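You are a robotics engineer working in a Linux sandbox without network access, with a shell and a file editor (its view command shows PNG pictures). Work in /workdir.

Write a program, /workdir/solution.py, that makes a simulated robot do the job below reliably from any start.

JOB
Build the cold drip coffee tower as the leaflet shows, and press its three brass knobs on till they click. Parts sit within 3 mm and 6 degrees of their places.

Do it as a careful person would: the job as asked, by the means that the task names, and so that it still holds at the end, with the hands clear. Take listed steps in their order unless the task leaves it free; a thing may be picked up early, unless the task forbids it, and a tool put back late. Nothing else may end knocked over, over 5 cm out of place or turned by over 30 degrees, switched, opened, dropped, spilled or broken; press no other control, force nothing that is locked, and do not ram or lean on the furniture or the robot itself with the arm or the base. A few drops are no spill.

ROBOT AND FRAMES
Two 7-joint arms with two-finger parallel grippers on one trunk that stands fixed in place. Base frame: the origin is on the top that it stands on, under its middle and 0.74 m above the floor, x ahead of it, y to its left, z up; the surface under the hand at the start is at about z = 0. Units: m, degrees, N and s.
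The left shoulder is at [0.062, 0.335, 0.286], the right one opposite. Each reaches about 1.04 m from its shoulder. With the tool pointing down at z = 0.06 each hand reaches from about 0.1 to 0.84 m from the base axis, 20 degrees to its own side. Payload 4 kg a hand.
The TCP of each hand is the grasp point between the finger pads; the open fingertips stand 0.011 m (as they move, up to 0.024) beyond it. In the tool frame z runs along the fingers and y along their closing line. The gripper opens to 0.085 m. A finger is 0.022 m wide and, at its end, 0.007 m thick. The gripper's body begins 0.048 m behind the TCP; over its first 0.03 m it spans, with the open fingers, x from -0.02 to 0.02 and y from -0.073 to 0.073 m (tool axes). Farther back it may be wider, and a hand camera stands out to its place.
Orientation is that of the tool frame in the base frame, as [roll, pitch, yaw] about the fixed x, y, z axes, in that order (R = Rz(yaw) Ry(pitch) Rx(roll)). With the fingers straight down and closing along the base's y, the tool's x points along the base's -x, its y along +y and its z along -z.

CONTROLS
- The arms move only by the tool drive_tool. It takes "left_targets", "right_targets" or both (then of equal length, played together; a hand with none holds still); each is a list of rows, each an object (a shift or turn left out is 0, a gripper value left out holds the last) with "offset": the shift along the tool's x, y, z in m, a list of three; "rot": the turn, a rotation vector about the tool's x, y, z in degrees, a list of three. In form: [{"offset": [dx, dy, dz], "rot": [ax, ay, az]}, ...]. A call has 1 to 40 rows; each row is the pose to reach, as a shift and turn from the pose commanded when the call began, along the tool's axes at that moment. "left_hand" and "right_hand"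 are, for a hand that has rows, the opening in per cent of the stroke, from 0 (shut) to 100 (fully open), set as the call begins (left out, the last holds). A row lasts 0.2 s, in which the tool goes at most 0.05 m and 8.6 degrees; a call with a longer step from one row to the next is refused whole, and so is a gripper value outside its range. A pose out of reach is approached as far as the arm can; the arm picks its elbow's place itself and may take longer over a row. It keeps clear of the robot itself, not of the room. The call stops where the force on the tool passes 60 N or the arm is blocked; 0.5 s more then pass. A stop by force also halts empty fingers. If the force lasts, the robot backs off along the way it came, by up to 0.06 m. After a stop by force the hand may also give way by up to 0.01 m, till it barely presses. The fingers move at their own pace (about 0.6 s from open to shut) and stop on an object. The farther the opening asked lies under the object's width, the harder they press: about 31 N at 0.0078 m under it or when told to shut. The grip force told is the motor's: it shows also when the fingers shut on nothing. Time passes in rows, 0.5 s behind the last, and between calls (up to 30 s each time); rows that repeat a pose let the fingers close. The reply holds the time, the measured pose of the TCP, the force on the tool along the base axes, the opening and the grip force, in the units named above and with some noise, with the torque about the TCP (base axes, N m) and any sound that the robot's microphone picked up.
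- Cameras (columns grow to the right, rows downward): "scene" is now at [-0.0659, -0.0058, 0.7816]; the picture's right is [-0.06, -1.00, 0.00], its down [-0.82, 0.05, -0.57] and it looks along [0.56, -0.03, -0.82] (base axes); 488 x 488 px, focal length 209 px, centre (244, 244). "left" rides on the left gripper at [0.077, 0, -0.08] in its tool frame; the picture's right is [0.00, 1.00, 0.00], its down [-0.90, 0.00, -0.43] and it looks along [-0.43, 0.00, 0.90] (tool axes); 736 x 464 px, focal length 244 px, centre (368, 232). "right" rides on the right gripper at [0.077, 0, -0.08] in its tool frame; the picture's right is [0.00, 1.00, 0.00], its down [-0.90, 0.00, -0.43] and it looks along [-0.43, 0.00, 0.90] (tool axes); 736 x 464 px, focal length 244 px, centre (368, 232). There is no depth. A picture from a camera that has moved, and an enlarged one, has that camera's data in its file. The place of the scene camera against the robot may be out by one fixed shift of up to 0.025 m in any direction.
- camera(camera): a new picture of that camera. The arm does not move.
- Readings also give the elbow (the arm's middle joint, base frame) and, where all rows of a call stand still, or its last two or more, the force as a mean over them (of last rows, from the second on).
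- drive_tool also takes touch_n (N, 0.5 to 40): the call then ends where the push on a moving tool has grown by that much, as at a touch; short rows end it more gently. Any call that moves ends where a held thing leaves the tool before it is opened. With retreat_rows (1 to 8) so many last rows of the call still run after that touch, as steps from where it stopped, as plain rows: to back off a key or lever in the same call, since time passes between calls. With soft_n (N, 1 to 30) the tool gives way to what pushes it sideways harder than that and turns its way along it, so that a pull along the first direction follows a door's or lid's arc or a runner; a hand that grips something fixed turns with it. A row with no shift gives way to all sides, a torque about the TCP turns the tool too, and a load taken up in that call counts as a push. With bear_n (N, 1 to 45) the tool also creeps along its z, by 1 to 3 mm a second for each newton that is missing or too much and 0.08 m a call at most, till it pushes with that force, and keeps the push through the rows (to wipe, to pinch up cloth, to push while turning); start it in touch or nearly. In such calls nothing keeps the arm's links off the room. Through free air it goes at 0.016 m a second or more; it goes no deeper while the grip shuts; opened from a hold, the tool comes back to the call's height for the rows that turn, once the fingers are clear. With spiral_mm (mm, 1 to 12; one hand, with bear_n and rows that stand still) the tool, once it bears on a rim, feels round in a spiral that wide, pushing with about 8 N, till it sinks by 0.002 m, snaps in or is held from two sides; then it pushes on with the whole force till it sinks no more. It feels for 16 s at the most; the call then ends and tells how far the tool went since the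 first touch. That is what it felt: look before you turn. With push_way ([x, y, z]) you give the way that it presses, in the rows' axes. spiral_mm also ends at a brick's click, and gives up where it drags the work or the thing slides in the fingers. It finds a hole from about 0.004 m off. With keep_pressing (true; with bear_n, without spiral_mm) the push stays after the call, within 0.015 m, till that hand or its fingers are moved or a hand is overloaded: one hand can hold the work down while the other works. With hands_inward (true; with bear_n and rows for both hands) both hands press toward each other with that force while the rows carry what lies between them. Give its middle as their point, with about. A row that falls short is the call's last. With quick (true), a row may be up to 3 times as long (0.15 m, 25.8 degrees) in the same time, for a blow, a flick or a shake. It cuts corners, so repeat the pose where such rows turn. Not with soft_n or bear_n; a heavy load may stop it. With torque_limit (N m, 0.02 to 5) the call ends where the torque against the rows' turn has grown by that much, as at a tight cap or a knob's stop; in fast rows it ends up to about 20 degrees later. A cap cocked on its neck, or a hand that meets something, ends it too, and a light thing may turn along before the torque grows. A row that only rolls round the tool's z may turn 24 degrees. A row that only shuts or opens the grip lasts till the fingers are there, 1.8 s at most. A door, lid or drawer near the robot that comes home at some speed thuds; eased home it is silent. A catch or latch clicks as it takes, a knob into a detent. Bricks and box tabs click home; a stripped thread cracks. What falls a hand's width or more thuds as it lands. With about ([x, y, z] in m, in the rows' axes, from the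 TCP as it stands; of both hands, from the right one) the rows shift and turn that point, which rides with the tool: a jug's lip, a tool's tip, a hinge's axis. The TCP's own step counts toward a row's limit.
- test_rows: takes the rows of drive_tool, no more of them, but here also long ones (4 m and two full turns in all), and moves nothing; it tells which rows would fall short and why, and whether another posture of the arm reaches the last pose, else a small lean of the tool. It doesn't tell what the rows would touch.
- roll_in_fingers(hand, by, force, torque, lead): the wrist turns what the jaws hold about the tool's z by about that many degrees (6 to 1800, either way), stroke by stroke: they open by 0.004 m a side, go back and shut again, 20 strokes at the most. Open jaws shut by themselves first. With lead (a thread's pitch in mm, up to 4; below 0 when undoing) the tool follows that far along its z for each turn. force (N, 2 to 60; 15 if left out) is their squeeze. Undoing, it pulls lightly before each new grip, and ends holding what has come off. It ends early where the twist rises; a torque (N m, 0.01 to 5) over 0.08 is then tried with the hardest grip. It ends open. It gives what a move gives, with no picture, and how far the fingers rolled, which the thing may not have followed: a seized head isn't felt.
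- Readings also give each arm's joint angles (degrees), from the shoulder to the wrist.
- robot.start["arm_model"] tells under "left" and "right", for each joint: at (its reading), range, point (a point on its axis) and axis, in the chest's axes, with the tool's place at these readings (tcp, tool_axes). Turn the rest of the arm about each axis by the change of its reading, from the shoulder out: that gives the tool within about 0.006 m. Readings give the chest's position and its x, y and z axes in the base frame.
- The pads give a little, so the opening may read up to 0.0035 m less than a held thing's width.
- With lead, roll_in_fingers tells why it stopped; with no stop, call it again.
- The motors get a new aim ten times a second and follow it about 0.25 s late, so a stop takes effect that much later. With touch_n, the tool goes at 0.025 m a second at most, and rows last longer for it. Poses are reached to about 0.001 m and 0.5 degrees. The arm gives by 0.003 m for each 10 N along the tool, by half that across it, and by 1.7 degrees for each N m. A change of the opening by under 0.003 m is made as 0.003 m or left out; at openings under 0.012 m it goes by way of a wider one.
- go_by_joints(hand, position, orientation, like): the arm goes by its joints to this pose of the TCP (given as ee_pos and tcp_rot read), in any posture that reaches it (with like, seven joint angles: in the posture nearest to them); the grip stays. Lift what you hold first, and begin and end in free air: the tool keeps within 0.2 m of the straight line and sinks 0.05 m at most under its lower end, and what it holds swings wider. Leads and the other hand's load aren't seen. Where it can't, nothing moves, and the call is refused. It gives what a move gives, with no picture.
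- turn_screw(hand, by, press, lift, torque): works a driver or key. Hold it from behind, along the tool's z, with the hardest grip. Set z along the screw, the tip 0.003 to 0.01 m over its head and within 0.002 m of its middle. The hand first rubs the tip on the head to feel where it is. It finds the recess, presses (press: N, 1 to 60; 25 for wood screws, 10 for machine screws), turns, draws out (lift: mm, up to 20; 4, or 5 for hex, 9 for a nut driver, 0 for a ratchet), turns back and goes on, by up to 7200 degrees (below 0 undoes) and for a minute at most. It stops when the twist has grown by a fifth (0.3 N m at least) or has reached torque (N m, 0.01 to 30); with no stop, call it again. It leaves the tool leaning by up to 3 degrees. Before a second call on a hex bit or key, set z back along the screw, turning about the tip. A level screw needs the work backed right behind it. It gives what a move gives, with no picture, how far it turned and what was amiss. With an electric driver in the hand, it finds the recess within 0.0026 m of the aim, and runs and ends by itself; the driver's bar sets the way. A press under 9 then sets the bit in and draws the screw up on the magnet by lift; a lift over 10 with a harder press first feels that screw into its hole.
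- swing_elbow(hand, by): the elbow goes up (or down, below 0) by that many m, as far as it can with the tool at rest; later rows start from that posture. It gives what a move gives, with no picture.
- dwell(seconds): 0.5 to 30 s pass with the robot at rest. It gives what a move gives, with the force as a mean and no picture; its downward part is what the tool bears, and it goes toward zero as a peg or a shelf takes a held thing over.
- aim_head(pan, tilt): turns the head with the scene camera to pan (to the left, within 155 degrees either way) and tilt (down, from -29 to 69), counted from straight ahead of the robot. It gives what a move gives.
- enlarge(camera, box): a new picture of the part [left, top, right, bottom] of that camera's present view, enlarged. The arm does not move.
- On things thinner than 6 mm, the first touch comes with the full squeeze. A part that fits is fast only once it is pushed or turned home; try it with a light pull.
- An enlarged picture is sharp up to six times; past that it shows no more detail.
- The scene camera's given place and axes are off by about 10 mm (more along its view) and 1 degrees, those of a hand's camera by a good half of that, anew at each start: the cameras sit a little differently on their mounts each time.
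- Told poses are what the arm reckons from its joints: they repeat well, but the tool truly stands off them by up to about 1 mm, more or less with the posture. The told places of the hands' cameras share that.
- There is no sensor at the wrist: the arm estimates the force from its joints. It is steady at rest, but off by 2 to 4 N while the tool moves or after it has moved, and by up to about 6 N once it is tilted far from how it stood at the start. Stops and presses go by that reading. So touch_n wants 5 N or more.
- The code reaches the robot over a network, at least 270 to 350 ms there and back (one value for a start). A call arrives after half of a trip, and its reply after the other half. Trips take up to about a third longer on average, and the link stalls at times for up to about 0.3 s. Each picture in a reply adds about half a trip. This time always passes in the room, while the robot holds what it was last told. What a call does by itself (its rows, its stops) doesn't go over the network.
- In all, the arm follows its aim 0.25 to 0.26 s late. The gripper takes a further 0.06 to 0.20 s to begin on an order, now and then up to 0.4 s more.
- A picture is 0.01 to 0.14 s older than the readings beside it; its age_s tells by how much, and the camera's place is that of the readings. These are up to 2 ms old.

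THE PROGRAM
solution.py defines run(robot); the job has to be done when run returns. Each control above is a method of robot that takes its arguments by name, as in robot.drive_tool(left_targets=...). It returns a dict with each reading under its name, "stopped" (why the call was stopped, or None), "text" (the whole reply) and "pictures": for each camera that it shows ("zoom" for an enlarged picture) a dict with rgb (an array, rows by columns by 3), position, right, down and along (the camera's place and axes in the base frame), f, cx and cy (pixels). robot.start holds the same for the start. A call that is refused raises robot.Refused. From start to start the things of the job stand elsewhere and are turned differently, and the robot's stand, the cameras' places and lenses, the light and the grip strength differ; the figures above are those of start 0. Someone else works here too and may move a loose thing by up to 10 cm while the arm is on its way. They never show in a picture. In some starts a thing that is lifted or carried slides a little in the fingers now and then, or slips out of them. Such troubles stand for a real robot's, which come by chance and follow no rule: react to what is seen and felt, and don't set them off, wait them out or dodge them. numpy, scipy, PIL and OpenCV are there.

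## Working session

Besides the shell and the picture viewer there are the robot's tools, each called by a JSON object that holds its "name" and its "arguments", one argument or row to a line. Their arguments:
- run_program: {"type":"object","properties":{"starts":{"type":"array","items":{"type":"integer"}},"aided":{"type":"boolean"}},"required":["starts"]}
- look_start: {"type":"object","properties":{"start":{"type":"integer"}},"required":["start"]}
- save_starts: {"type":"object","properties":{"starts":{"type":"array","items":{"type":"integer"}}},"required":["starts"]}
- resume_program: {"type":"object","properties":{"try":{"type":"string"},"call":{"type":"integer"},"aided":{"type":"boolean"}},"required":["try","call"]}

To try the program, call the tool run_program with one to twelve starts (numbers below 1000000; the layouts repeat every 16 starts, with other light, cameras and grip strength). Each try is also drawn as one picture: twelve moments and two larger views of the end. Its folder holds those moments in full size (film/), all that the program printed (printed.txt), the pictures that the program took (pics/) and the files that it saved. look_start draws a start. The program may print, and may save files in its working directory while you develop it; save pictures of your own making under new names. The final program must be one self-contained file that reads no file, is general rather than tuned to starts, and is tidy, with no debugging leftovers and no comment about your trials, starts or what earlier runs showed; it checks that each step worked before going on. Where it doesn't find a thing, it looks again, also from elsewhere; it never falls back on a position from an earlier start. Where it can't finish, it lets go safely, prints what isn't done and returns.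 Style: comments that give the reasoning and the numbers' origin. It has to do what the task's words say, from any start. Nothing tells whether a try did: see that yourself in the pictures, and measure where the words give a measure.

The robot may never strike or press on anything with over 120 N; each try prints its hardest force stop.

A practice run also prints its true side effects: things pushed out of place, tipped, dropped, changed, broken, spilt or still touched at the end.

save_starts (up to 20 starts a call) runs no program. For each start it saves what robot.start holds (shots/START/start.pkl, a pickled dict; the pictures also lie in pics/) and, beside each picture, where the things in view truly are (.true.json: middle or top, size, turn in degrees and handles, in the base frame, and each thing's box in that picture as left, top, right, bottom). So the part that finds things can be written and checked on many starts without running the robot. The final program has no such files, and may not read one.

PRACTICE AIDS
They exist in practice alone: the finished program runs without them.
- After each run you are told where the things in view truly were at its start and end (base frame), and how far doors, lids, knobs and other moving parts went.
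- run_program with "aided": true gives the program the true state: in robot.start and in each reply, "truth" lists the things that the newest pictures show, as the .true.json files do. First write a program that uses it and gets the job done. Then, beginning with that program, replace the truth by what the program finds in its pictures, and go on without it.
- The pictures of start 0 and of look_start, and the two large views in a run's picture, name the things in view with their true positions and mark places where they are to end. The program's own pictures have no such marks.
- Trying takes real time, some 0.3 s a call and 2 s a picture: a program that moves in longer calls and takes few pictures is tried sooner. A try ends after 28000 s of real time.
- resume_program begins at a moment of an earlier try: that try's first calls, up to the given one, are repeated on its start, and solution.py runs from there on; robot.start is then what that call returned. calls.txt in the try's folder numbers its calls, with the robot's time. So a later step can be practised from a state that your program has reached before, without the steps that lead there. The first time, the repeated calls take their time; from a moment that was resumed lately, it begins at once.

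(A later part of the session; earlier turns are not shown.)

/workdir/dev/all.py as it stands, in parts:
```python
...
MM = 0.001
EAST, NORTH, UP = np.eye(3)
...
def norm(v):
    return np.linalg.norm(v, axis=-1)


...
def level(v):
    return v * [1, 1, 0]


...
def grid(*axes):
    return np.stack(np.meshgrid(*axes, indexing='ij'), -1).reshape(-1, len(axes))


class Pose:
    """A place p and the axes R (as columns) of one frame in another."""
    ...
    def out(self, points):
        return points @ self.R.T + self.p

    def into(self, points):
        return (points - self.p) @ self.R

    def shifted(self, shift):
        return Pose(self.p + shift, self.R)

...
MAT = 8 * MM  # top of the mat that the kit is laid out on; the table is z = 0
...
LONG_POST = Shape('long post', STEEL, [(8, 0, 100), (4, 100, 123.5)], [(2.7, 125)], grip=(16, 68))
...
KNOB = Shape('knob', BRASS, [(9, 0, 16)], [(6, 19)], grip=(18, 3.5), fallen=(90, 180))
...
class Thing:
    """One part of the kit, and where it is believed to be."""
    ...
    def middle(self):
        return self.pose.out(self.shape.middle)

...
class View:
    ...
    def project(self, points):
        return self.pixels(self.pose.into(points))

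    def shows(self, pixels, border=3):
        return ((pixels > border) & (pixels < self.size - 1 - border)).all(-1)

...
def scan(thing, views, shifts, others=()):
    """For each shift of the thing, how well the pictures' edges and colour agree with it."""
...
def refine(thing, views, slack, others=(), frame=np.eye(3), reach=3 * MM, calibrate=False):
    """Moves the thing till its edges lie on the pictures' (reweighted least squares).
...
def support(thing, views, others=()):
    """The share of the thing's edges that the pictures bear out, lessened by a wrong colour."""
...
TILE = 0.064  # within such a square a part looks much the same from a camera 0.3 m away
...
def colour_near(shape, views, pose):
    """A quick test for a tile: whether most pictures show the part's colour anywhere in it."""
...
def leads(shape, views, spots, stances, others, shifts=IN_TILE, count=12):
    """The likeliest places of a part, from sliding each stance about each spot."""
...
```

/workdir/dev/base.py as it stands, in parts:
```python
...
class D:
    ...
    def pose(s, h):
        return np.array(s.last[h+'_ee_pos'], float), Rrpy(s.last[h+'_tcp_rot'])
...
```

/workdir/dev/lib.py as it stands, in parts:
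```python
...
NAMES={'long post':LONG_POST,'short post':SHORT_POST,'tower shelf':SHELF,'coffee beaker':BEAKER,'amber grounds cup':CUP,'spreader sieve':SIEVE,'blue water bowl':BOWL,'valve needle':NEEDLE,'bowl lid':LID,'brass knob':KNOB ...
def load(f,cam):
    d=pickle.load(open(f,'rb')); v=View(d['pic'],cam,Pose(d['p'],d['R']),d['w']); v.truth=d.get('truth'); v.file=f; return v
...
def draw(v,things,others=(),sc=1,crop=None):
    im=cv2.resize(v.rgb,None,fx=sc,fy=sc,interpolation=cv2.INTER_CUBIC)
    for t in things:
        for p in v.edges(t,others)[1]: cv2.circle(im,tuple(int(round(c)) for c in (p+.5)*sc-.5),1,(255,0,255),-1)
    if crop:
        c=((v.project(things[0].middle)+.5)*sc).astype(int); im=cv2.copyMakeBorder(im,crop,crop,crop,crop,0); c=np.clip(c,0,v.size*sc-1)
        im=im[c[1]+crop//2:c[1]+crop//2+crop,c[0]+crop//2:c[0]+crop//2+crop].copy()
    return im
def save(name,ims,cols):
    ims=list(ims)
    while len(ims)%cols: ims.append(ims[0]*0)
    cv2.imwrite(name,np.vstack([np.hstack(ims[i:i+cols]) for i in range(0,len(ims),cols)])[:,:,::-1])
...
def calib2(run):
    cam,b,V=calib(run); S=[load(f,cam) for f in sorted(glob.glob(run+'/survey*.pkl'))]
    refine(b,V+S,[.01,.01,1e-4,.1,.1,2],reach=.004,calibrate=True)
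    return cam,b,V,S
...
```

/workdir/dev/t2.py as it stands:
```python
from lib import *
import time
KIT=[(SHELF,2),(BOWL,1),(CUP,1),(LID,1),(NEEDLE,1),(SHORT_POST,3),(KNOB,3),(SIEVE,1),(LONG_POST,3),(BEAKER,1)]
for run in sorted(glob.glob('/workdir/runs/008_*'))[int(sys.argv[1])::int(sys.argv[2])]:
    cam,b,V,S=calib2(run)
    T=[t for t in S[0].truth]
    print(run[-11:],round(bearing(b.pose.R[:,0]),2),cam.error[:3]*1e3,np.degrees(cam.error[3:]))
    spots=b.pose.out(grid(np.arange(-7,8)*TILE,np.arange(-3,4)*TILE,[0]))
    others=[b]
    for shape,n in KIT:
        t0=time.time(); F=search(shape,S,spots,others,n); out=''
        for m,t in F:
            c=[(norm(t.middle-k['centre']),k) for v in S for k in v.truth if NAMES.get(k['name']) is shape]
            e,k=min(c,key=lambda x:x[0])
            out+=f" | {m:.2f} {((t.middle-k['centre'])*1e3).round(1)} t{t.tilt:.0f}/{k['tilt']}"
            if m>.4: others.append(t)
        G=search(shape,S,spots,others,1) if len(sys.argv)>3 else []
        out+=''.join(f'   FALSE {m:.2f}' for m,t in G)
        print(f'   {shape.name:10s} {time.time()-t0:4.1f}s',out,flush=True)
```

```bash
cd /workdir/dev; export OMP_NUM_THREADS=1; cat > t7.py <<'E'
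from lib import *
for run,shape in (('008_start1',LONG_POST),('008_start10',LONG_POST),('008_start22',LONG_POST),('008_start5',LONG_POST),('008_start1',KNOB),('008_start5',KNOB)):
    cam,b,V,S=calib2('/workdir/runs/'+run)
    spots=b.pose.out(grid(np.arange(-7,8)*TILE,np.arange(-3,4)*TILE,[0]))
    T={tuple(k['centre']) for v in S for k in v.truth if NAMES.get(k['name']) is shape}
    print(run,shape.name,T)
    L=leads(shape,S,spots,[Pose(UP*MAT),Pose(UP*2*MM)],[b],count=20)
    for t in L:
        m=t.middle.copy(); s=scan(t,S,np.zeros((1,3)))[0]
        refine(t,S,[0.01, 0.01, 0.004, 8, 8, 8],[b],reach=4*MM)
        print('   ',m*1e3,round(s,2),'->',t.middle*1e3,round(support(t,S,[b]),2))
    for c in T:
        c=np.array(c); t=Thing(shape,Pose(c-shape.middle)); sp=spots[np.argmin(norm(level(spots-c)))]
        print('  true',c,scan(t,S,np.zeros((1,3))),'colour_near',colour_near(shape,S,Pose(UP*MAT).shifted(level(sp))),(sp-c)*1e3)
E
python t7.py
```

```text
008_start1 long post {(0.516, -0.254, 0.071), (0.555, -0.293, 0.071), (0.477, -0.216, 0.071)}
    [ 555.5  -293.22   70.5 ] 0.53 -> [ 555.79 -293.35   70.55] 0.87
    [177.05  92.41  70.5 ] 0.38 -> [173.53  88.87  68.87] 0.62
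    [210.36  47.21  64.5 ] 0.34 -> [212.05  49.76  70.47] 0.58
    [ 514.19 -256.02   70.5 ] 0.35 -> [ 516.85 -254.47   70.73] 0.82
    [165.05  84.41  70.5 ] 0.19 -> [170.23  87.39  75.78] 0.46
    [242.36  31.21  64.5 ] 0.23 -> [247.02  30.89  64.7 ] 0.31
    [238.36  11.21  64.5 ] 0.34 -> [234.78  14.13  66.04] 0.29
    [177.05  68.41  64.5 ] 0.21 -> [173.43  70.22  61.66] 0.31
    [197.05  52.41  70.5 ] 0.2 -> [203.9   50.57  71.58] 0.39
    [242.36  -0.79  70.5 ] 0.24 -> [244.08  -3.19  63.73] 0.33
    [267.67   2.    64.5 ] 0.25 -> [266.06   5.7   62.01] 0.29
    [151.75  97.62  64.5 ] 0.17 -> [155.36  96.36  66.84] 0.27
    [ 556.8  -318.42   64.5 ] 0.18 -> [ 558.31 -319.58   58.66] 0.43
    [ 547.5  -305.22   70.5 ] 0.2 -> [ 546.08 -307.96   71.28] 0.36
    [151.75  77.62  64.5 ] 0.27 -> [154.68  78.43  67.67] 0.29
    [ 350.38 -222.91   64.5 ] 0.24 -> [ 349.47 -223.28   59.59] 0.27
    [255.67  -6.    64.5 ] 0.22 -> [253.66  -7.    65.37] 0.29
    [ 511.6  -391.73   70.5 ] 0.2 -> [ 512.12 -393.11   68.05] 0.36
    [ 478.19 -224.02   64.5 ] 0.28 -> [ 477.8  -215.49   70.79] 0.85
    [ 416.99 -297.32   70.5 ] 0.24 -> [ 416.02 -297.98   69.44] 0.34
  true [ 0.52 -0.25  0.07] [0.49] colour_near True [-31.81  -0.02 -62.47]
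  true [ 0.56 -0.29  0.07] [0.52] colour_near True [-25.5   -6.22 -62.36]
  true [ 0.48 -0.22  0.07] [0.58] colour_near True [  7.19 -38.02 -62.47]
008_start10 long post {(0.555, -0.364, 0.071), (0.477, -0.286, 0.071), (0.516, -0.325, 0.071)}
    [ 555.1  -364.59   70.5 ] 0.51 -> [ 555.38 -364.66   70.53] 0.82
    [177.44  21.82  70.5 ] 0.39 -> [174.37  18.45  69.76] 0.57
    [210.65 -23.48  64.5 ] 0.36 -> [212.38 -20.74  71.2 ] 0.54
    [ 513.89 -327.29   70.5 ] 0.33 -> [ 516.43 -325.57   70.67] 0.8
    [242.65 -39.48  70.5 ] 0.2 -> [244.86 -41.23  72.21] 0.27
    [189.44  13.82  64.5 ] 0.2 -> [173.36  18.12  53.26] 0.7
    [242.65 -59.48  64.5 ] 0.28 -> [251.24 -59.68  71.85] 0.64
    [148.24  19.13  64.5 ] 0.22 -> [147.83  20.47  63.12] 0.32
    [267.86 -68.78  64.5 ] 0.25 -> [266.03 -64.98  64.09] 0.26
    [239.86 -76.78  64.5 ] 0.28 -> [242.88 -73.5   66.91] 0.32
    [37.73 31.22 70.5 ] 0.27 -> [36.97 30.12 70.42] 0.36
    [251.86 -68.78  64.5 ] 0.21 -> [251.25 -59.69  71.68] 0.64
    [17.73 39.22 64.5 ] 0.25 -> [17.14 42.07 64.67] 0.47
    [ 505.89 -311.29   70.5 ] 0.2 -> [ 508.46 -311.37   73.51] 0.33
    [ 543.1  -380.59   70.5 ] 0.26 -> [ 544.77 -377.59   69.15] 0.38
    [ 535.1  -360.59   64.5 ] 0.21 -> [ 534.59 -360.94   66.86] 0.29
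    [ 556.31 -397.9    64.5 ] 0.24 -> [ 555.53 -395.99   62.3 ] 0.27
    [ 464.69 -297.99   70.5 ] 0.2 -> [ 464.33 -295.84   72.6 ] 0.34
    [ 564.4  -351.39   64.5 ] 0.22 -> [ 564.34 -349.41   69.36] 0.34
    [ 477.89 -299.29   70.5 ] 0.23 -> [ 481.24 -301.61   72.52] 0.27
  true [ 0.56 -0.36  0.07] [0.52] colour_near True [-25.9   -6.59 -62.91]
  true [ 0.48 -0.29  0.07] [0.58] colour_near True [-38.31   6.01 -62.91]
  true [ 0.52 -0.33  0.07] [0.48] colour_near True [-32.11  -0.29 -62.91]
008_start22 long post {(0.552, -0.29, 0.071), (0.513, -0.251, 0.071), (0.59, -0.329, 0.071)}
    [ 589.77 -329.18   70.5 ] 0.52 -> [ 589.77 -329.08   71.01] 0.82
    [211.78  52.9   70.5 ] 0.41 -> [208.59  53.2   68.67] 0.58
    [249.03  11.64  70.5 ] 0.34 -> [247.16  14.33  70.78] 0.55
    [ 548.52 -291.92   70.5 ] 0.34 -> [ 550.95 -290.1    71.01] 0.79
    [195.78  48.9   70.5 ] 0.2 -> [197.27  46.25  68.36] 0.31
    [223.78  48.9   64.5 ] 0.2 -> [219.91  51.53  65.1 ] 0.37
    [277.03  -4.36  70.5 ] 0.22 -> [279.99  -3.79  69.83] 0.26
    [273.03 -24.36  64.5 ] 0.34 -> [270.05 -21.25  66.89] 0.28
    [278.28 -37.62  64.5 ] 0.23 -> [278.31 -38.5   58.88] 0.31
    [302.28 -33.62  64.5 ] 0.24 -> [300.67 -30.65  63.72] 0.27
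    [186.53  62.17  64.5 ] 0.21 -> [190.87  60.69  66.56] 0.31
    [ 581.77 -341.18   70.5 ] 0.2 -> [ 580.35 -343.75   69.51] 0.37
    [ 591.02 -354.44   64.5 ] 0.23 -> [ 592.53 -356.21   63.83] 0.39
    [ 569.77 -321.18   64.5 ] 0.21 -> [ 571.48 -328.65   61.22] 0.28
    [ 532.52 -259.92   70.5 ] 0.22 -> [ 530.76 -257.77   67.35] 0.28
    [186.53  42.17  64.5 ] 0.25 -> [192.96  43.61  65.56] 0.35
    [ 540.52 -275.92   70.5 ] 0.19 -> [ 540.82 -274.52   75.75] 0.32
    [ 599.03 -315.93   70.5 ] 0.22 -> [ 598.41 -313.88   72.13] 0.32
    [ 816.08 -114.94   64.5 ] 0.21 -> [ 815.19 -116.3    64.76] 0.28
    [174.53  54.17  64.5 ] 0.2 -> [177.06  52.95  64.65] 0.23
  true [ 0.55 -0.29  0.07] [0.49] colour_near True [-33.48   0.08 -62.74]
  true [ 0.51 -0.25  0.07] [0.54] colour_near True [  5.52 -38.92 -62.74]
  true [ 0.59 -0.33  0.07] [0.52] colour_near True [-26.23  -6.18 -62.7 ]
008_start5 long post {(0.587, -0.325, 0.071), (0.548, -0.286, 0.071), (0.626, -0.364, 0.071)}
    [246.77  17.19  70.5 ] 0.59 -> [244.24  17.72  70.46] 0.7
    [ 625.32 -364.33   70.5 ] 0.56 -> [ 625.51 -364.1    70.89] 0.82
    [280.09 -24.    64.5 ] 0.5 -> [282.46 -21.7   72.23] 0.59
    [ 584.01 -327.14   64.5 ] 0.41 -> [ 586.59 -325.28   70.54] 0.78
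    [312.09 -60.    64.5 ] 0.37 -> [321.03 -60.25  72.56] 0.68
    [258.77   9.19  70.5 ] 0.28 -> [258.22   8.75  68.65] 0.31
    [230.77  21.19  70.5 ] 0.37 -> [242.79  17.21  72.54] 0.73
    [230.77   9.19  64.5 ] 0.39 -> [228.77   7.95  61.32] 0.37
    [ 803.28 -173.74   64.5 ] 0.27 -> [ 808.69 -176.45   64.58] 0.25
    [312.09 -40.    70.5 ] 0.23 -> [315.22 -41.43  76.14] 0.31
    [341.41 -69.19  64.5 ] 0.26 -> [338.19 -66.7   67.18] 0.23
    [259.96  26.51  70.5 ] 0.28 -> [257.36  26.5   72.48] 0.31
    [296.09 -28.    70.5 ] 0.27 -> [296.89 -28.6   72.64] 0.33
    [ 552.01 -299.14   64.5 ] 0.26 -> [ 554.32 -300.69   65.95] 0.28
    [321.41 -69.19  70.5 ] 0.26 -> [321.19 -60.31  72.72] 0.69
    [221.45  26.38  64.5 ] 0.29 -> [228.8   26.33  64.66] 0.36
    [ 576.01 -311.14   64.5 ] 0.2 -> [ 577.36 -310.17   64.38] 0.29
    [ 605.32 -356.33   64.5 ] 0.23 -> [ 607.41 -364.52   56.28] 0.31
    [309.41 -77.19  70.5 ] 0.26 -> [313.41 -74.04  70.42] 0.29
    [ 626.64 -393.52   64.5 ] 0.27 -> [ 628.14 -392.38   61.54] 0.39
  true [ 0.59 -0.33  0.07] [0.56] colour_near True [-32.99  -0.14 -63.21]
  true [ 0.55 -0.29  0.07] [0.62] colour_near True [  6.01 -39.14 -63.21]
  true [ 0.63 -0.36  0.07] [0.56] colour_near True [-26.68  -6.33 -63.32]
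008_start1 knob {(0.296, 0.116, 0.018), (0.323, 0.022, 0.018)}
    [296.77 117.82  17.5 ] 0.59 -> [295.43 116.65  17.19] 0.85
    [324.87  23.31  17.5 ] 0.59 -> [323.19  22.37  17.37] 0.89
    [408.48 135.22  17.5 ] 0.47 -> [411.07 133.72  19.46] 0.6
    [523.09  92.82  17.5 ] 0.25 -> [521.19  92.42  21.32] 0.33
    [ 552.6  -161.41   17.5 ] 0.2 -> [ 551.77 -163.87   12.43] 0.33
    [ 371.68 -264.12   17.5 ] 0.12 -> [ 375.13 -260.7    19.32] 0.25
    [ 399.68 -280.12   17.5 ] 0.16 -> [ 399.92 -282.85   14.68] 0.25
    [ 383.68 -284.12   11.5 ] 0.15 -> [ 381.76 -283.91   10.5 ] 0.28
    [ 544.6  -149.41   11.5 ] 0.11 -> [ 541.51 -147.59    6.51] 0.19
    [ 564.6  -149.41   11.5 ] 0.08 -> [ 565.14 -151.71    6.07] 0.27
  true [0.3  0.12 0.02] [0.63] colour_near True [  6.77  -8.18 -10.38]
  true [0.32 0.02 0.02] [0.64] colour_near True [-20.13  -4.69 -10.16]
008_start5 knob {(0.477, 0.016, 0.018), (0.35, 0.097, 0.018)}
    [349.15  95.83  17.5 ] 0.66 -> [349.14  96.71  17.92] 0.83
    [476.98  14.77  17.5 ] 0.65 -> [476.56  16.17  18.02] 0.81
    [439.66 107.96  17.5 ] 0.33 -> [439.82 106.4   19.53] 0.38
    [ 370.73 -166.38   17.5 ] 0.2 -> [ 368.84 -169.48   14.48] 0.35
    [ 798.09 -219.06   11.5 ] 0.14 -> [ 793.87 -219.42   10.77] 0.19
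    [ 803.41 -204.25   17.5 ] 0.11 -> [ 801.76 -197.66   18.01] 0.25
    [ 811.41 -240.25   11.5 ] 0.06 -> [ 808.22 -238.23   13.71] 0.15
  true [0.48 0.02 0.02] [0.68] colour_near True [-14.02  20.77  -9.83]
  true [0.35 0.1  0.02] [0.67] colour_near True [-22.85 -15.17  -9.57]
```

```bash
cd /workdir/dev; export OMP_NUM_THREADS=1; cat > t7.py <<'E'
from lib import *
ims=[]
for run,c in (('008_start1',[.411,.1337,.0195]),('008_start5',[.4398,.1064,.0195])):
    cam,b,V,S=calib2('/workdir/runs/'+run)
    t=Thing(KNOB,Pose(np.array(c)-KNOB.middle)); refine(t,S,[0.01, 0.01, 0.004, 8, 8, 8],[b],reach=4*MM)
    print(t.middle*1e3,t.tilt,support(t,S),b.pose.into(t.middle)*1e3)
    for v in S:
        im=draw(v,[t],sc=5,crop=260) if v.shows(v.project(t.middle)) else np.zeros((260,260,3),np.uint8)
        ims.append(im)
save('/tmp/a.png',ims,6)
E
python t7.py
```

```text
[412.03 133.43  20.82] 9.51799040023048 0.5763749874969175 [132.72 -95.28  13.24]
[439.8  106.32  20.61] 4.074096905739804 0.41863269778935475 [193.55 -96.88  12.36]
```

View /tmp/a.png

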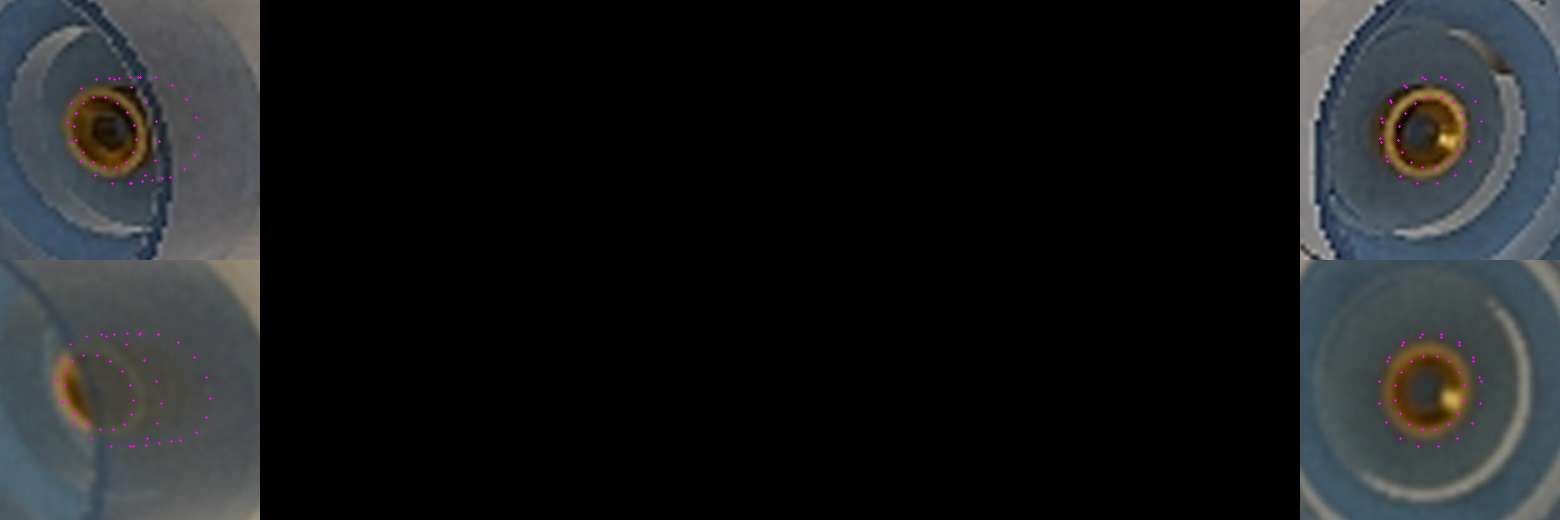

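```bash
cd /workdir/dev; export OMP_NUM_THREADS=1; python - <<'E'
s=open('t2.py').read()
s=s.replace("spots=b.pose.out(grid(np.arange(-7,8)*TILE,np.arange(-3,4)*TILE,[0]))","spots=level(b.pose.p)+grid(np.arange(-8,9)*TILE,np.arange(-8,9)*TILE,[0]); spots=spots[(np.abs(b.pose.into(spots))[:,:2]<[.47,.22]).all(1)]")
open('t2.py','w').write(s)
E
(python t2.py 0 2 > /tmp/t2a.txt &  python t2.py 1 2 > /tmp/t2b.txt; wait); cat /tmp/t2a.txt /tmp/t2b.txt | grep -E "008_|\| 0\.[0-5]|knob|long|beak" | cut -c1-150
```

```text
/008_start1 135.06 [ 1.85  5.63 -4.37] [ 0.54 -0.54  0.36]
   knob        0.8s  | 0.89 [ 0.2  0.4 -0.6] t0/0 | 0.85 [-0.6  0.6 -0.8] t1/0 | 0.83 [ 55.4 -12.8  -0.6] t1/0
   long post   4.0s  | 0.87 [ 0.8 -0.4 -0.5] t0/0 | 0.85 [ 0.8  0.5 -0.1] t0/0 | 0.82 [ 0.8 -0.5 -0.3] t0/0
   beaker      4.6s  | 0.67 [ 0.4 -0.2  2.5] t0/0
008_start11 134.97 [-3.53 -4.4   6.69] [-0.15  0.14 -0.11]
   knob        0.7s  | 0.87 [ 57.8 -16.8  -0.4] t1/0 | 0.82 [-0.3  0.1 -0.3] t1/0 | 0.81 [ 0.2  0.2 -0.4] t0/0
   long post   3.8s  | 0.90 [-0.1 -0.6  0.1] t0/0 | 0.85 [-0.4 -0.6 -0.3] t0/0 | 0.81 [-0.2 -0.6 -0.2] t0/0
   beaker      4.5s  | 0.74 [ 0.4 -0.9  0.9] t0/0
008_start16 134.97 [-0.62  4.86 -4.52] [ 0.06  0.11 -0.14]
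   knob        0.7s  | 0.86 [ 0.2  0.8 -0.1] t1/0 | 0.84 [-133.9   -3.9    0. ] t1/0 | 0.81 [0.5 0.3 0. ] t0/0
   long post   4.8s  | 0.90 [-0.  -0.1 -0.4] t0/0 | 0.85 [-0.1 -0.1 -0.5] t0/0 | 0.82 [-0.2  0.  -0.6] t0/0
   beaker      4.7s  | 0.64 [-0.8 -1.9  1.2] t12/15
/008_start3 135.13 [-1.48 -0.41  8.55] [0.58 0.42 0.12]
   knob        0.7s  | 0.89 [-0.7 -0.   0.1] t1/0 | 0.86 [-39.9  17.2  -0.4] t1/0 | 0.86 [-1.  -0.4 -0.4] t2/0
   long post   3.7s  | 0.86 [-0.2  0.4  0.1] t0/0 | 0.83 [-0.4  0.8 -0.3] t0/0 | 0.80 [-0.3  0.6 -0.1] t0/0
   beaker      4.2s  | 0.62 [0.5 0.3 1.7] t0/0
/008_start4 135.02 [ 1.93 -2.07 -0.96] [ 0.17 -0.38 -0.19]
   knob        0.7s  | 0.86 [-0.8 -0.7 -0.2] t0/0 | 0.85 [-0.2 -0.6 -0.2] t1/0 | 0.84 [-0.3 -0.3  0.2] t1/0
   long post   4.1s  | 0.86 [-0.4 -0.6  0.5] t0/0 | 0.81 [-0.7 -0.5  0. ] t0/0 | 0.81 [-0.6 -0.6  0.1] t0/0
   beaker      4.5s  | 0.73 [-0.4  0.3  1.5] t0/0
/008_start7 134.96 [ 5.64 -1.2   1.09] [ 0.1   0.42 -0.26]
   knob        0.6s  | 0.86 [ 0.5 -0.6  0.1] t1/0 | 0.82 [  47.  -156.2    0.4] t1/0 | 0.82 [ 0.5 -0.8 -0.1] t1/0
   long post   3.9s  | 0.86 [-0.1 -1.2  0.1] t0/0 | 0.81 [-0.5 -1.2 -0.6] t0/0 | 0.80 [-0.3 -1.3 -0.4] t0/0
   beaker      4.9s  | 0.66 [ 0.1 -0.9  1.6] t0/0
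008_start10 134.94 [ 1.32 -0.34 -3.87] [-0.44 -0.66  0.34]
   knob        0.6s  | 0.83 [20.2 37.4 -0.1] t1/0 | 0.83 [ 0.1  0.5 -0.7] t2/0 | 0.81 [ 0.2  0.9 -0.3] t1/0
   long post   4.1s  | 0.85 [ 0.5 -0.6 -0.1] t0/0 | 0.82 [ 0.4 -0.7 -0.5] t0/0 | 0.80 [ 0.4 -0.6 -0.3] t0/0
   beaker      4.4s  | 0.68 [ 0.8 -0.4 -0.1] t0/0
008_start15 135.01 [ 4.71  2.85 -0.84] [-0.24  0.41 -0.36]
   knob        0.7s  | 0.85 [-73.8 -40.3  -0. ] t1/0 | 0.84 [-0.8 -0.1  0. ] t0/0 | 0.74 [-0.7  0.6  0. ] t1/0
   long post   4.0s  | 0.86 [-0.2  0.1 -0.3] t0/0 | 0.81 [-0.4  0.3 -0.5] t0/0 | 0.80 [-0.3  0.2 -0.5] t0/0
   beaker      4.9s  | 0.68 [-0.9  0.6  1.3] t0/0
008_start22 134.99 [-0.38  3.34  4.  ] [-0.09  0.21 -0.16]
   knob        0.8s  | 0.87 [ 0.2 -0.4  0. ] t1/0 | 0.85 [-0.3  0.1 -0. ] t1/0 | 0.85 [-88.2  -6.8  -0.1] t1/0
   long post   3.5s  | 0.84 [-0.9 -0.1  0.5] t0/0 | 0.82 [-0.2 -0.1  0. ] t0/0 | 0.79 [-1.  -0.1  0. ] t0/0
   beaker      8.0s  | 0.59 [-1.5 -0.2  1.3] t10/11
008_start30 135.03 [ 0.09 -3.82 -7.02] [ 0.09  0.13 -0.1 ]
   knob        0.8s  | 0.88 [-0.9  0.3 -0.3] t1/0 | 0.85 [  56.  -117.     0.4] t0/0 | 0.83 [-0.7  0.  -0.1] t1/0
   long post   4.0s  | 0.90 [-0.7  0.5  0.2] t0/0 | 0.85 [-0.8  0.5 -0.4] t0/0 | 0.83 [-1.  -0.3 -0.5] t0/0
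   beaker      4.3s  | 0.71 [-0.2  0.1  0.8] t0/0
/008_start5 135.08 [ 0.16 -6.27 15.1 ] [0.23 0.62 0.1 ]
   knob        0.7s  | 0.83 [-0.9 -0.3 -0.1] t1/0 | 0.81 [-62.7  25.5   0. ] t0/0 | 0.81 [-0.4  0.2  0. ] t0/0
   long post   3.9s  | 0.86 [-0.3 -0.3 -0.1] t0/0 | 0.81 [-0.5 -0.1 -0.1] t0/0 | 0.78 [-0.4 -0.3 -0.4] t0/0
   beaker      4.6s  | 0.64 [0.  0.  2.8] t0/0
/008_start8 135.12 [-2.92 -3.02  7.99] [ 0.13 -0.8   0.45]
   knob        0.6s  | 0.85 [-1.6  0.7 -0.3] t1/0 | 0.84 [-1.   0.2 -0.1] t1/0 | 0.80 [-0.9  0.2 -0.1] t1/0
   long post   3.9s  | 0.85 [-1.   1.2  0.1] t0/0 | 0.85 [-1.1  0.1 -0.5] t0/0 | 0.81 [-1.1  1.  -0.4] t0/0
   beaker      5.2s  | 0.62 [0.4 0.9 2.7] t2/0
```

View /workdir/start0/pics/000_scene.png

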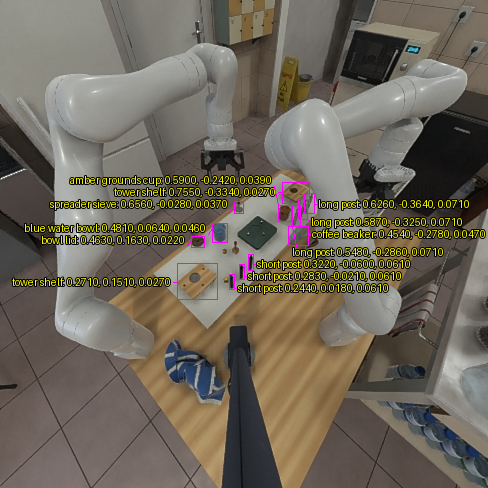

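```bash
cd /workdir; ls shots/0 shots/0/pics runs/008_start1 | head -70; python - <<'E'
import json,glob,numpy as np
for s in range(16):
    T={}
    for f in glob.glob(f'shots/{s}/pics/*.true.json'):
        d=json.load(open(f)); d=d if isinstance(d,list) else d.get('things',d)
        for t in d: T[(t['name'],tuple(t['centre']))]=t
    print(s,[(t['name'],t['centre'],t['size'],t.get('yaw')) for t in T.values() if t['name'] not in ('long post','short post','tower shelf','coffee beaker','amber grounds cup','spreader sieve','blue water bowl','valve needle','bowl lid','brass knob')])
E
```

```text
runs/008_start1:
cal0.pkl
cal1.pkl
cal2.pkl
calls.txt
film
film.png
log.txt
pics
printed.txt
scene.pkl
solution.py
survey0.pkl
survey1.pkl
survey2.pkl
survey3.pkl
survey4.pkl
survey5.pkl

shots/0:
pics
start.pkl

shots/0/pics:
000_left.json
000_left.png
000_left.true.json
000_right.json
000_right.png
000_right.true.json
000_scene.json
000_scene.png
000_scene.true.json
0 []
1 []
2 []
3 []
4 []
5 []
6 []
7 []
8 [('cold drip tower leaflet', [0.404, -0.555, 0.133], [0.42, 0.193, 0.265], 124.0)]
9 []
10 []
11 []
12 []
13 []
14 []
15 []
```

```bash
cd /workdir; python - <<'E'
import cv2,numpy as np
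ims=[cv2.imread(f'shots/{s}/pics/000_scene.png') for s in range(16)]
ims=[cv2.resize(i[100:460,60:420],(400,400)) for i in ims]
cv2.imwrite('/tmp/a.png',np.vstack([np.hstack(ims[i:i+4]) for i in range(0,16,4)]))
E
```

```text
(no output)
```

View /tmp/a.png

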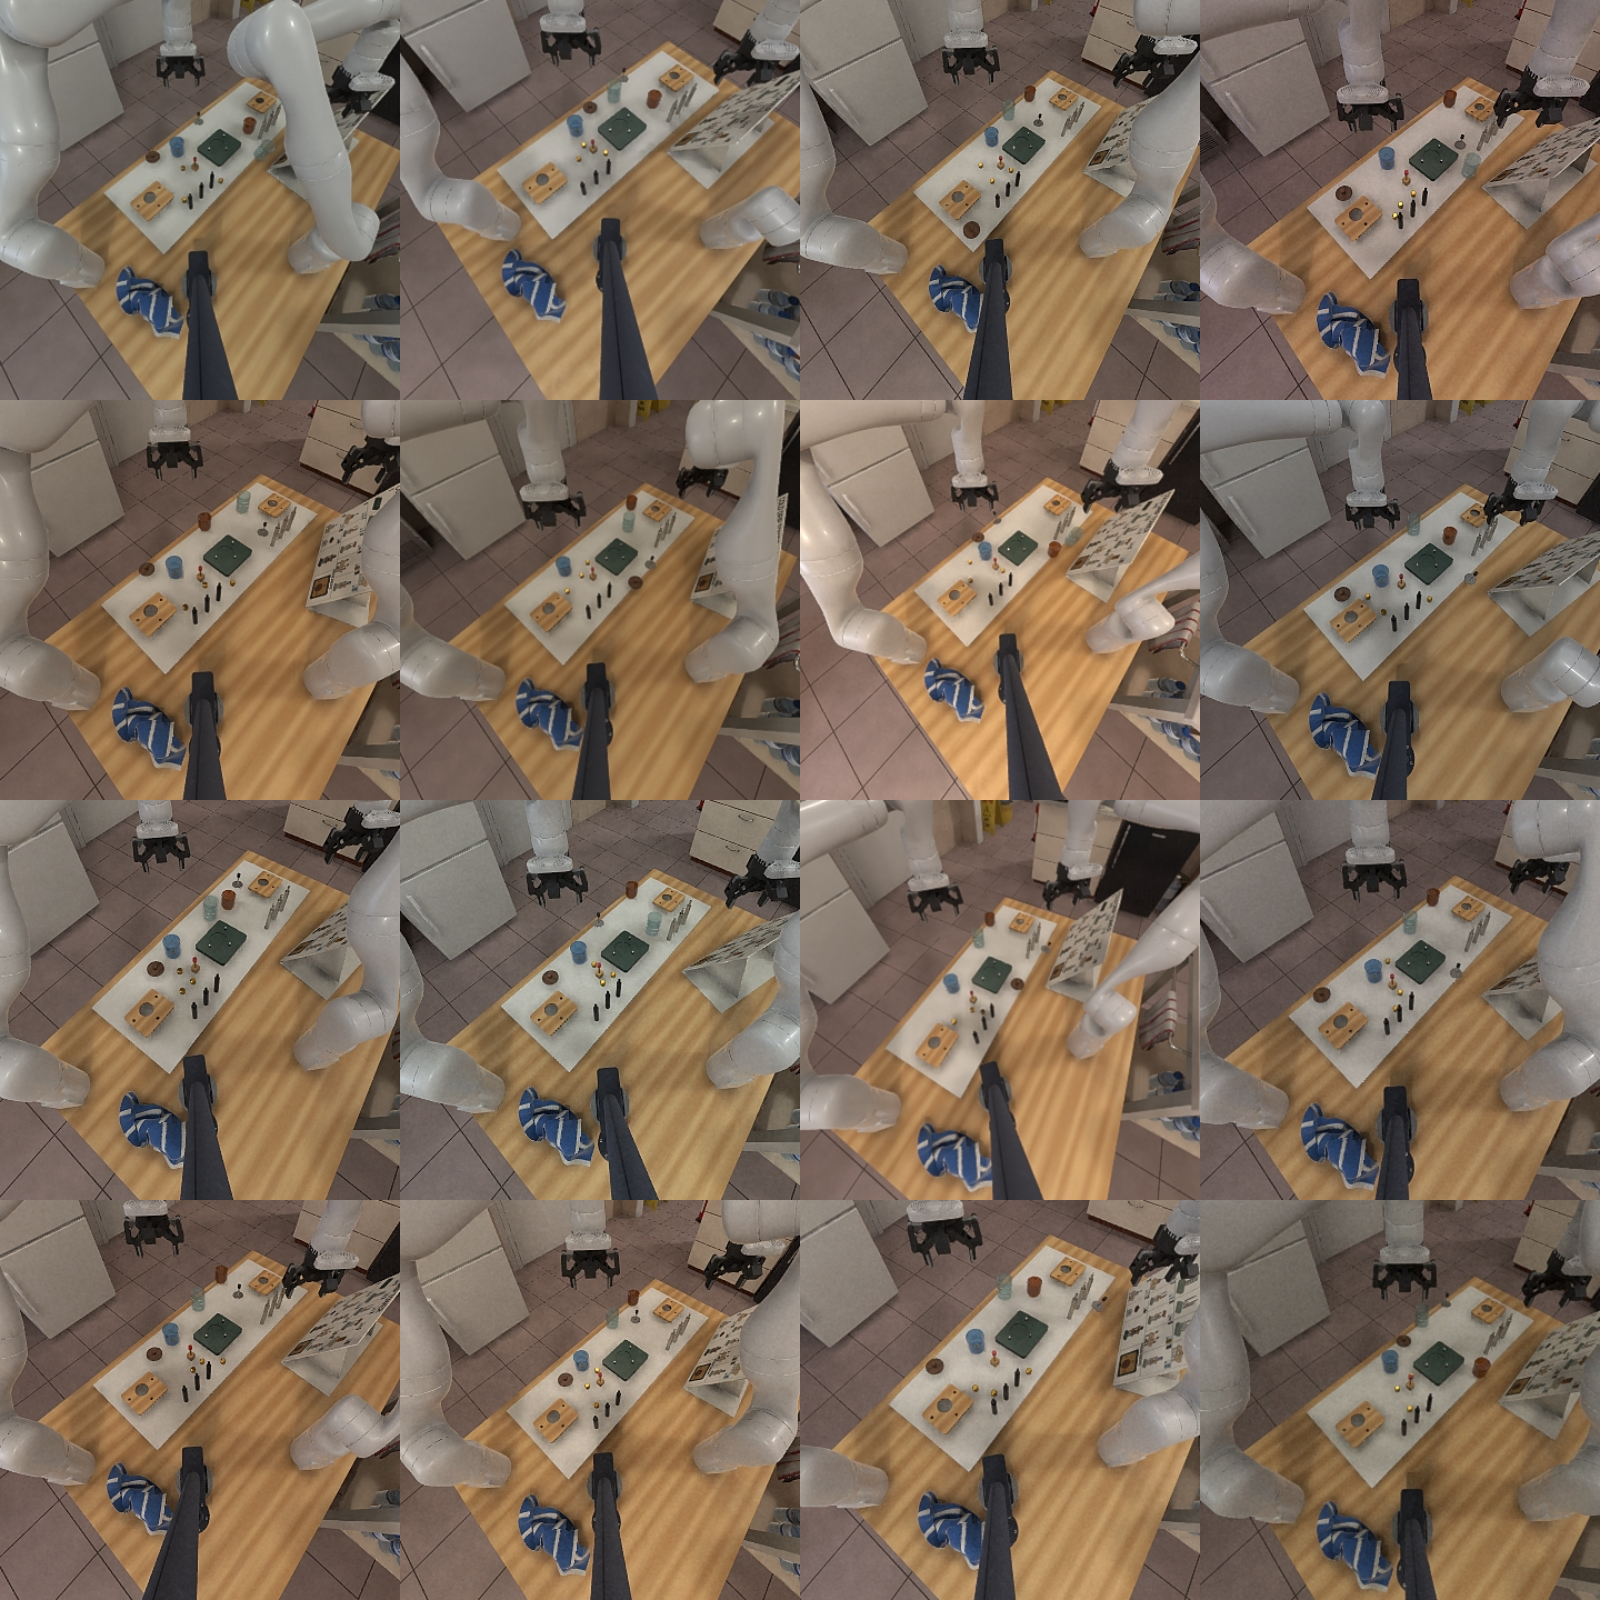

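```bash
cd /workdir/dev; export OMP_NUM_THREADS=1; cat > t7.py <<'E'
from lib import *
ims=[]
for run in sorted(glob.glob('/workdir/runs/008_*')):
    cam,b,V,S=calib2(run)
    L=[k for v in S+V for k in v.truth if 'leaflet' in k['name']]
    d=pickle.load(open(run+'/scene.pkl','rb')); L+=[k for k in (d.get('truth') or []) if 'leaflet' in k['name']]
    print(run[-8:],b.pose.p,[(b.pose.into(np.array(k['centre'])),k['yaw'],k['size']) for k in L[:1]])
    if run.endswith(('start1','start30','start8')): ims+=[v.rgb for v in S]
save('/tmp/a.png',[cv2.resize(i,None,fx=.5,fy=.5,interpolation=cv2.INTER_AREA) for i in ims],3)
E
python t7.py
```

```text
8_start1 [ 0.44 -0.03  0.01] []
_start10 [ 0.44 -0.1   0.01] []
_start11 [ 0.51 -0.1   0.01] []
_start15 [ 0.51 -0.1   0.01] []
_start16 [ 0.51 -0.1   0.01] []
_start22 [ 0.47 -0.06  0.01] []
8_start3 [ 0.51 -0.1   0.01] []
_start30 [ 0.47 -0.13  0.01] []
8_start4 [ 0.51 -0.1   0.01] []
8_start5 [ 0.51 -0.1   0.01] []
8_start7 [ 0.51 -0.1   0.01] []
8_start8 [ 0.47 -0.13  0.01] [(array([-0.25,  0.35,  0.12]), 124.0, [0.42, 0.193, 0.265])]
```

View /tmp/a.png

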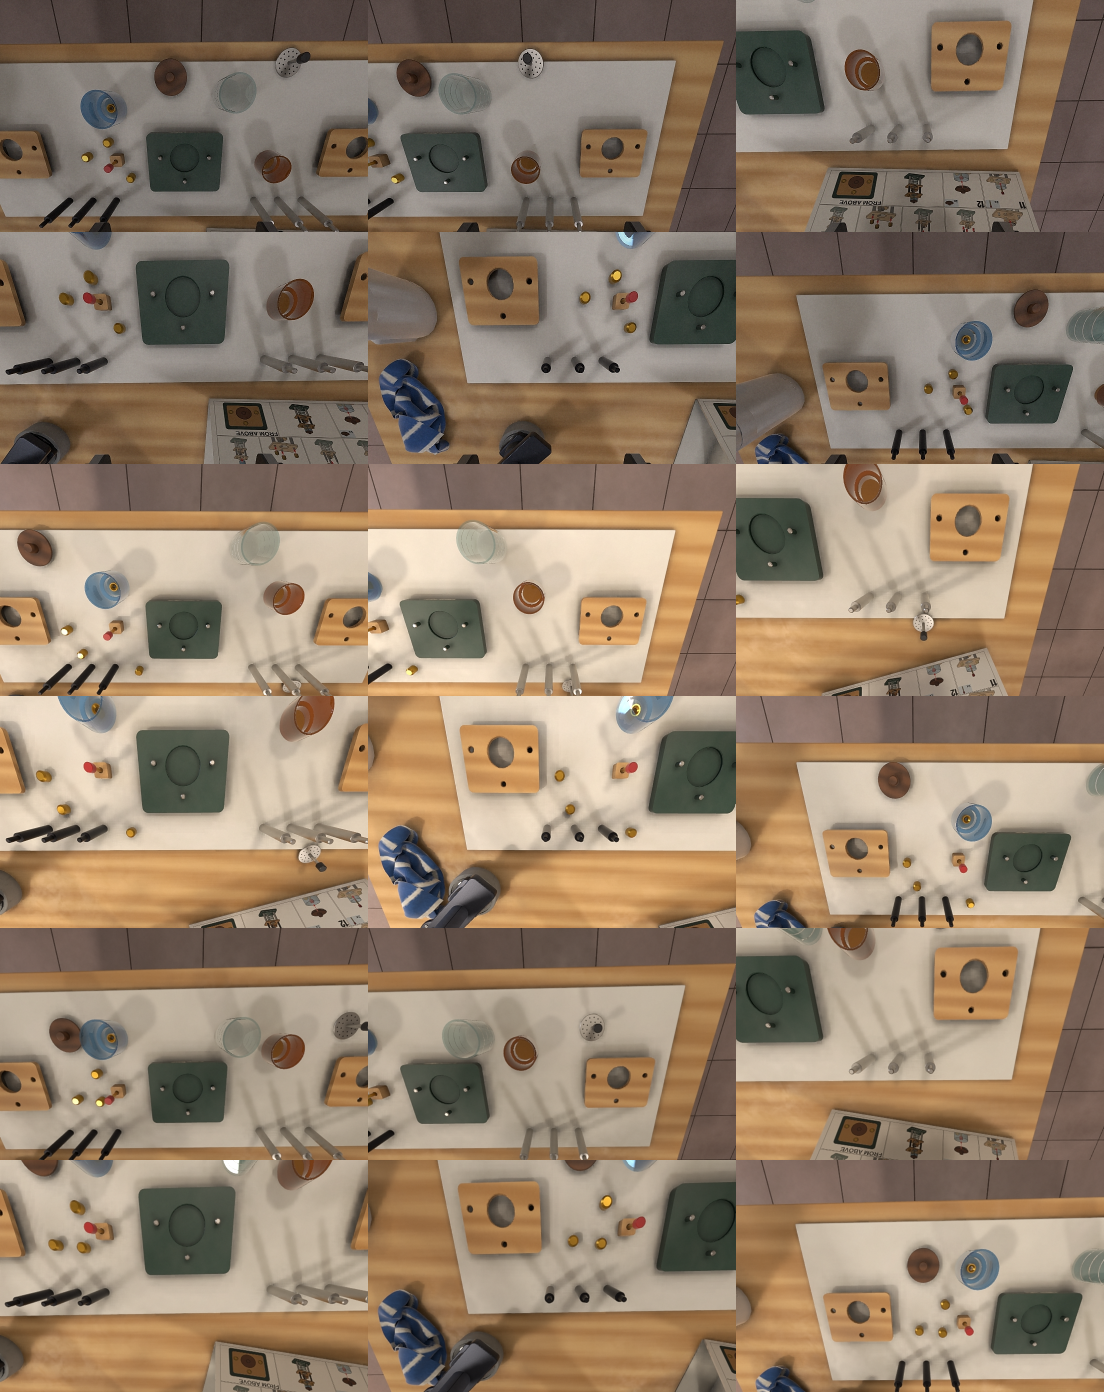

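```bash
cd /workdir; cat dev/sl.sh; grep -n "=====\|LOST\|lying\|BAD\|MOVED" runs/010_start24/log.txt | head -40; n=$(grep -n LOST runs/010_start24/log.txt | head -1 | cut -d: -f1); sed -n "$((n-9)),$((n+8))p" runs/010_start24/log.txt | cut -c1-420; ls runs/010_start24 | tr '\n' ' '; grep -n "in hand off" runs/010_start18/log.txt runs/011_start18/log.txt | cut -c1-150
```

```text
#!/bin/bash
# sl.sh run a b width : log sections
awk -v a="$2" -v b="$3" '/=====/{n++} n>=a&&n<=b' runs/$1/log.txt | grep -v "^shot" | sed -E 's/ +/ /g; s/\[ /[/g; s/None //; s/ \[\]$//; s/stopped in row ([0-9]+) \(right hand\): the force on the tool changed by as much as was asked; the commanded pose now lies on the row.s line, as far along as the tool got/TOUCH\1/g' | cut -c1-${4:-230}
14:===== coffee beaker 0 22.8
39:===== long post 0 53.2
64:===== long post 0 85.2
77:LOST
81:===== long post 1 105.5
107:===== long post 0 153.4
133:===== tower shelf 0 193.0
141:BAD GRIP
146:===== tower shelf 1 213.3
154:BAD GRIP
159:===== tower shelf 2 236.7
171:LOST
175:===== amber grounds cup 0 253.9
183:BAD GRIP
188:===== amber grounds cup 1 278.1
213:===== spreader sieve 0 302.8
238:===== short post 0 332.6
263:===== short post 0 360.6
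288:===== short post 0 390.4
313:===== tower shelf 0 421.9
339:===== brass knob 0 470.0
366:===== brass knob 0 519.6
374:BAD GRIP
379:===== brass knob 1 533.3
387:BAD GRIP
392:===== brass knob 2 546.7
400:BAD GRIP
405:===== brass knob 0 560.0
413:BAD GRIP
418:===== brass knob 1 573.0
426:BAD GRIP
431:===== brass knob 2 586.4
439:BAD GRIP
444:===== blue water bowl 0 599.7
470:===== valve needle 0 646.0
495:===== bowl lid 0 675.9
shot 12_pre [ 0.617  -0.4034  0.2629] 0.117
   T []
down [ 0.5524 -0.36    0.1038] err [-0.2 -0.4 -0.7] [0.28 0.06 0.2 ] F [0.0, 3.0, 0.9] w 0.0403 0.0 None 4.5 []
shut [ 0.5524 -0.36    0.1038] err [-0.1 -0.3 -0.3] [-0.14 -0.03  0.21] F [2.3, 1.8, 0.8] w 0.0156 22.1 None 1.8 []
lift0 [ 0.5524 -0.36    0.1538] err [-0.8 -0.7 -0.5] [-0.22  0.03  0.21] F [2.2, 2.3, -2.6] w 0.0156 22.4 None 1.4 []
shot 13_lift [ 0.6159 -0.403   0.2338] 0.101
   T [('long post', [0.551, -0.362, 0.12], 0)]
lift [ 0.5524 -0.36    0.2783] err [-1.  -0.1  0.2] [-0.31  0.08  0.21] F [2.3, 2.1, -1.3] w 0.0133 2.3 None 2.1 []
carry [ 0.4425 -0.0975  0.2783] err [ 1.055e+02 -2.550e+02 -1.000e-01] [ 0.22 -0.05 11.1 ] F [1.9, 1.0, -1.8] w 0.0 15.9 stopped in row 1 (right hand): the held thing left the tool; the commanded pose is now the measured one 0.9 ['heard: thud', 'stopped in row 1 (right hand): the held thing left the tool; the commanded pose is now the measured one']
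LOST
 [ 0.548  -0.3525  0.2782] err [0.  0.2 0.2] [ 0.22 -0.05 11.1 ] F [2.3, 1.1, -1.8] w 0.0851 0.1 None 2.6 []
shot 14_lost [ 0.6118 -0.3958  0.3584] 0.128
   T [('long post', [0.552, -0.361, 0.071], 0)]
===== long post 1 105.5
rise [ 0.5484 -0.3513  0.3153] err [-0.8  0.  -0.3] [ 0.22 -0.05 11.  ] F [0.8, 0.5, -1.5] w 0.0851 0.1 None 2.2 []
over [ 0.5524 -0.36    0.3153] err [1.3 1.1 0.2] [ 0.18 -0.09 10.91] F [1.8, 2.9, 0.4] w 0.0399 0.0 None 1.7 []
hover [ 0.5524 -0.36    0.1833] err [0.9 1.3 0.4] [ 2.200e-01 -1.000e-02  1.091e+01] F [0.2, 0.9, -0.1] w 0.0399 0.1 None 1.8 []
shot 15_pre [ 0.6243 -0.3889  0.2637] 0.115
01_cal0.pkl 02_cal1.pkl 03_cal2.pkl 04_pre.pkl 05_lift.pkl 06_hand.pkl 07_after.pkl 08_pre.pkl 09_lift.pkl 10_hand.pkl 11_after.pkl 12_pre.pkl 13_lift.pkl 14_lost.pkl 15_pre.pkl 16_lift.pkl 17_hand.pkl 18_after.pkl 19_pre.pkl 20_lift.pkl 21_hand.pkl 22_after.pkl 23_pre.pkl 24_miss.pkl 25_pre.pkl 26_miss.pkl 27_pre.pkl 28_lift.pkl 29_lost.pkl 30_pre.pkl 31_miss.pkl 32_pre.pkl 33_lift.pkl 34_hand.pkl 35_after.pkl 36_pre.pkl 37_lift.pkl 38_hand.pkl 39_after.pkl 40_pre.pkl 41_lift.pkl 42_hand.pkl 43_after.pkl 44_pre.pkl 45_lift.pkl 46_hand.pkl 47_after.pkl 48_pre.pkl 49_lift.pkl 50_hand.pkl 51_after.pkl 52_pre.pkl 53_lift.pkl 54_hand.pkl 55_after.pkl 56_pre.pkl 57_lift.pkl 58_hand.pkl 59_after.pkl 60_pre.pkl 61_miss.pkl 62_pre.pkl 63_miss.pkl 64_pre.pkl 65_miss.pkl 66_pre.pkl 67_miss.pkl 68_pre.pkl 69_miss.pkl 70_pre.pkl 71_miss.pkl 72_pre.pkl 73_lift.pkl 74_hand.pkl 75_after.pkl 76_pre.pkl 77_lift.pkl 78_hand.pkl 79_after.pkl 80_pre.pkl 81_lift.pkl 82_hand.pkl 83_after.pkl calls.txt film film.png log.txt pics printed.txt solution.py runs/010_start18/log.txt:30:in hand off [-0.1  0.5  0. ] tilt 0 yaw 49.0
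runs/010_start18/log.txt:55:in hand off [ 0.7  0.2 -1.6] tilt 0 yaw 57.0
runs/010_start18/log.txt:80:in hand off [-0.1  0.6 -3.7] tilt 0 yaw 124.0
runs/010_start18/log.txt:105:in hand off [-0.7  1.6 -9.2] tilt 1 yaw 54.0
runs/010_start18/log.txt:130:in hand off [-0.6  0.4 -2.5] tilt 0 yaw 135.0
runs/010_start18/log.txt:155:in hand off [-0.2  0.4 -0.6] tilt 0 yaw -40.0
runs/010_start18/log.txt:180:in hand off [0.1 0.4 0.7] tilt 0 yaw -43.0
runs/010_start18/log.txt:205:in hand off [-0.2  0.   0.6] tilt 0 yaw 64.0
runs/010_start18/log.txt:230:in hand off [0.1 0.7 0.6] tilt 0 yaw 124.0
runs/010_start18/log.txt:255:in hand off [-0.5  0.9 -0.1] tilt 1 yaw 56.0
runs/010_start18/log.txt:280:in hand off [ 0.3 -0.1 -0.7] tilt 0 yaw 135.0
runs/010_start18/log.txt:305:in hand off [-1.  -0.5 -0.5] tilt 0 yaw -48.0
runs/010_start18/log.txt:337:in hand off [-3.4  4.6 -0.7] tilt 9 yaw -99.0
runs/010_start18/log.txt:363:in hand off [0.8 1.3 0. ] tilt 1 yaw 122.0
runs/010_start18/log.txt:390:in hand off [-2.5  0.3  0.6] tilt 2 yaw 93.0
runs/010_start18/log.txt:416:in hand off [-1.4  1.1  0.6] tilt 3 yaw 94.0
runs/010_start18/log.txt:442:in hand off [-2.2  0.5  1.2] tilt 2 yaw -174.0
runs/011_start18/log.txt:28:in hand off [-1.2 -0.2  0.2] tilt 0 yaw -29.0
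runs/011_start18/log.txt:57:in hand off [-0.8  0.6 -0.4] tilt 0 yaw 13.0
runs/011_start18/log.txt:86:in hand off [-206.1  163.6 -206.2] tilt 0 yaw -106.0
runs/011_start18/log.txt:115:in hand off [ 0.3  0.1 -1.4] tilt 0 yaw 143.0
runs/011_start18/log.txt:140:in hand off [ 0.2 -0.3 -0.2] tilt 0 yaw 132.0
runs/011_start18/log.txt:165:in hand off [-0.6  0.6 -0.2] tilt 0 yaw -174.0
```

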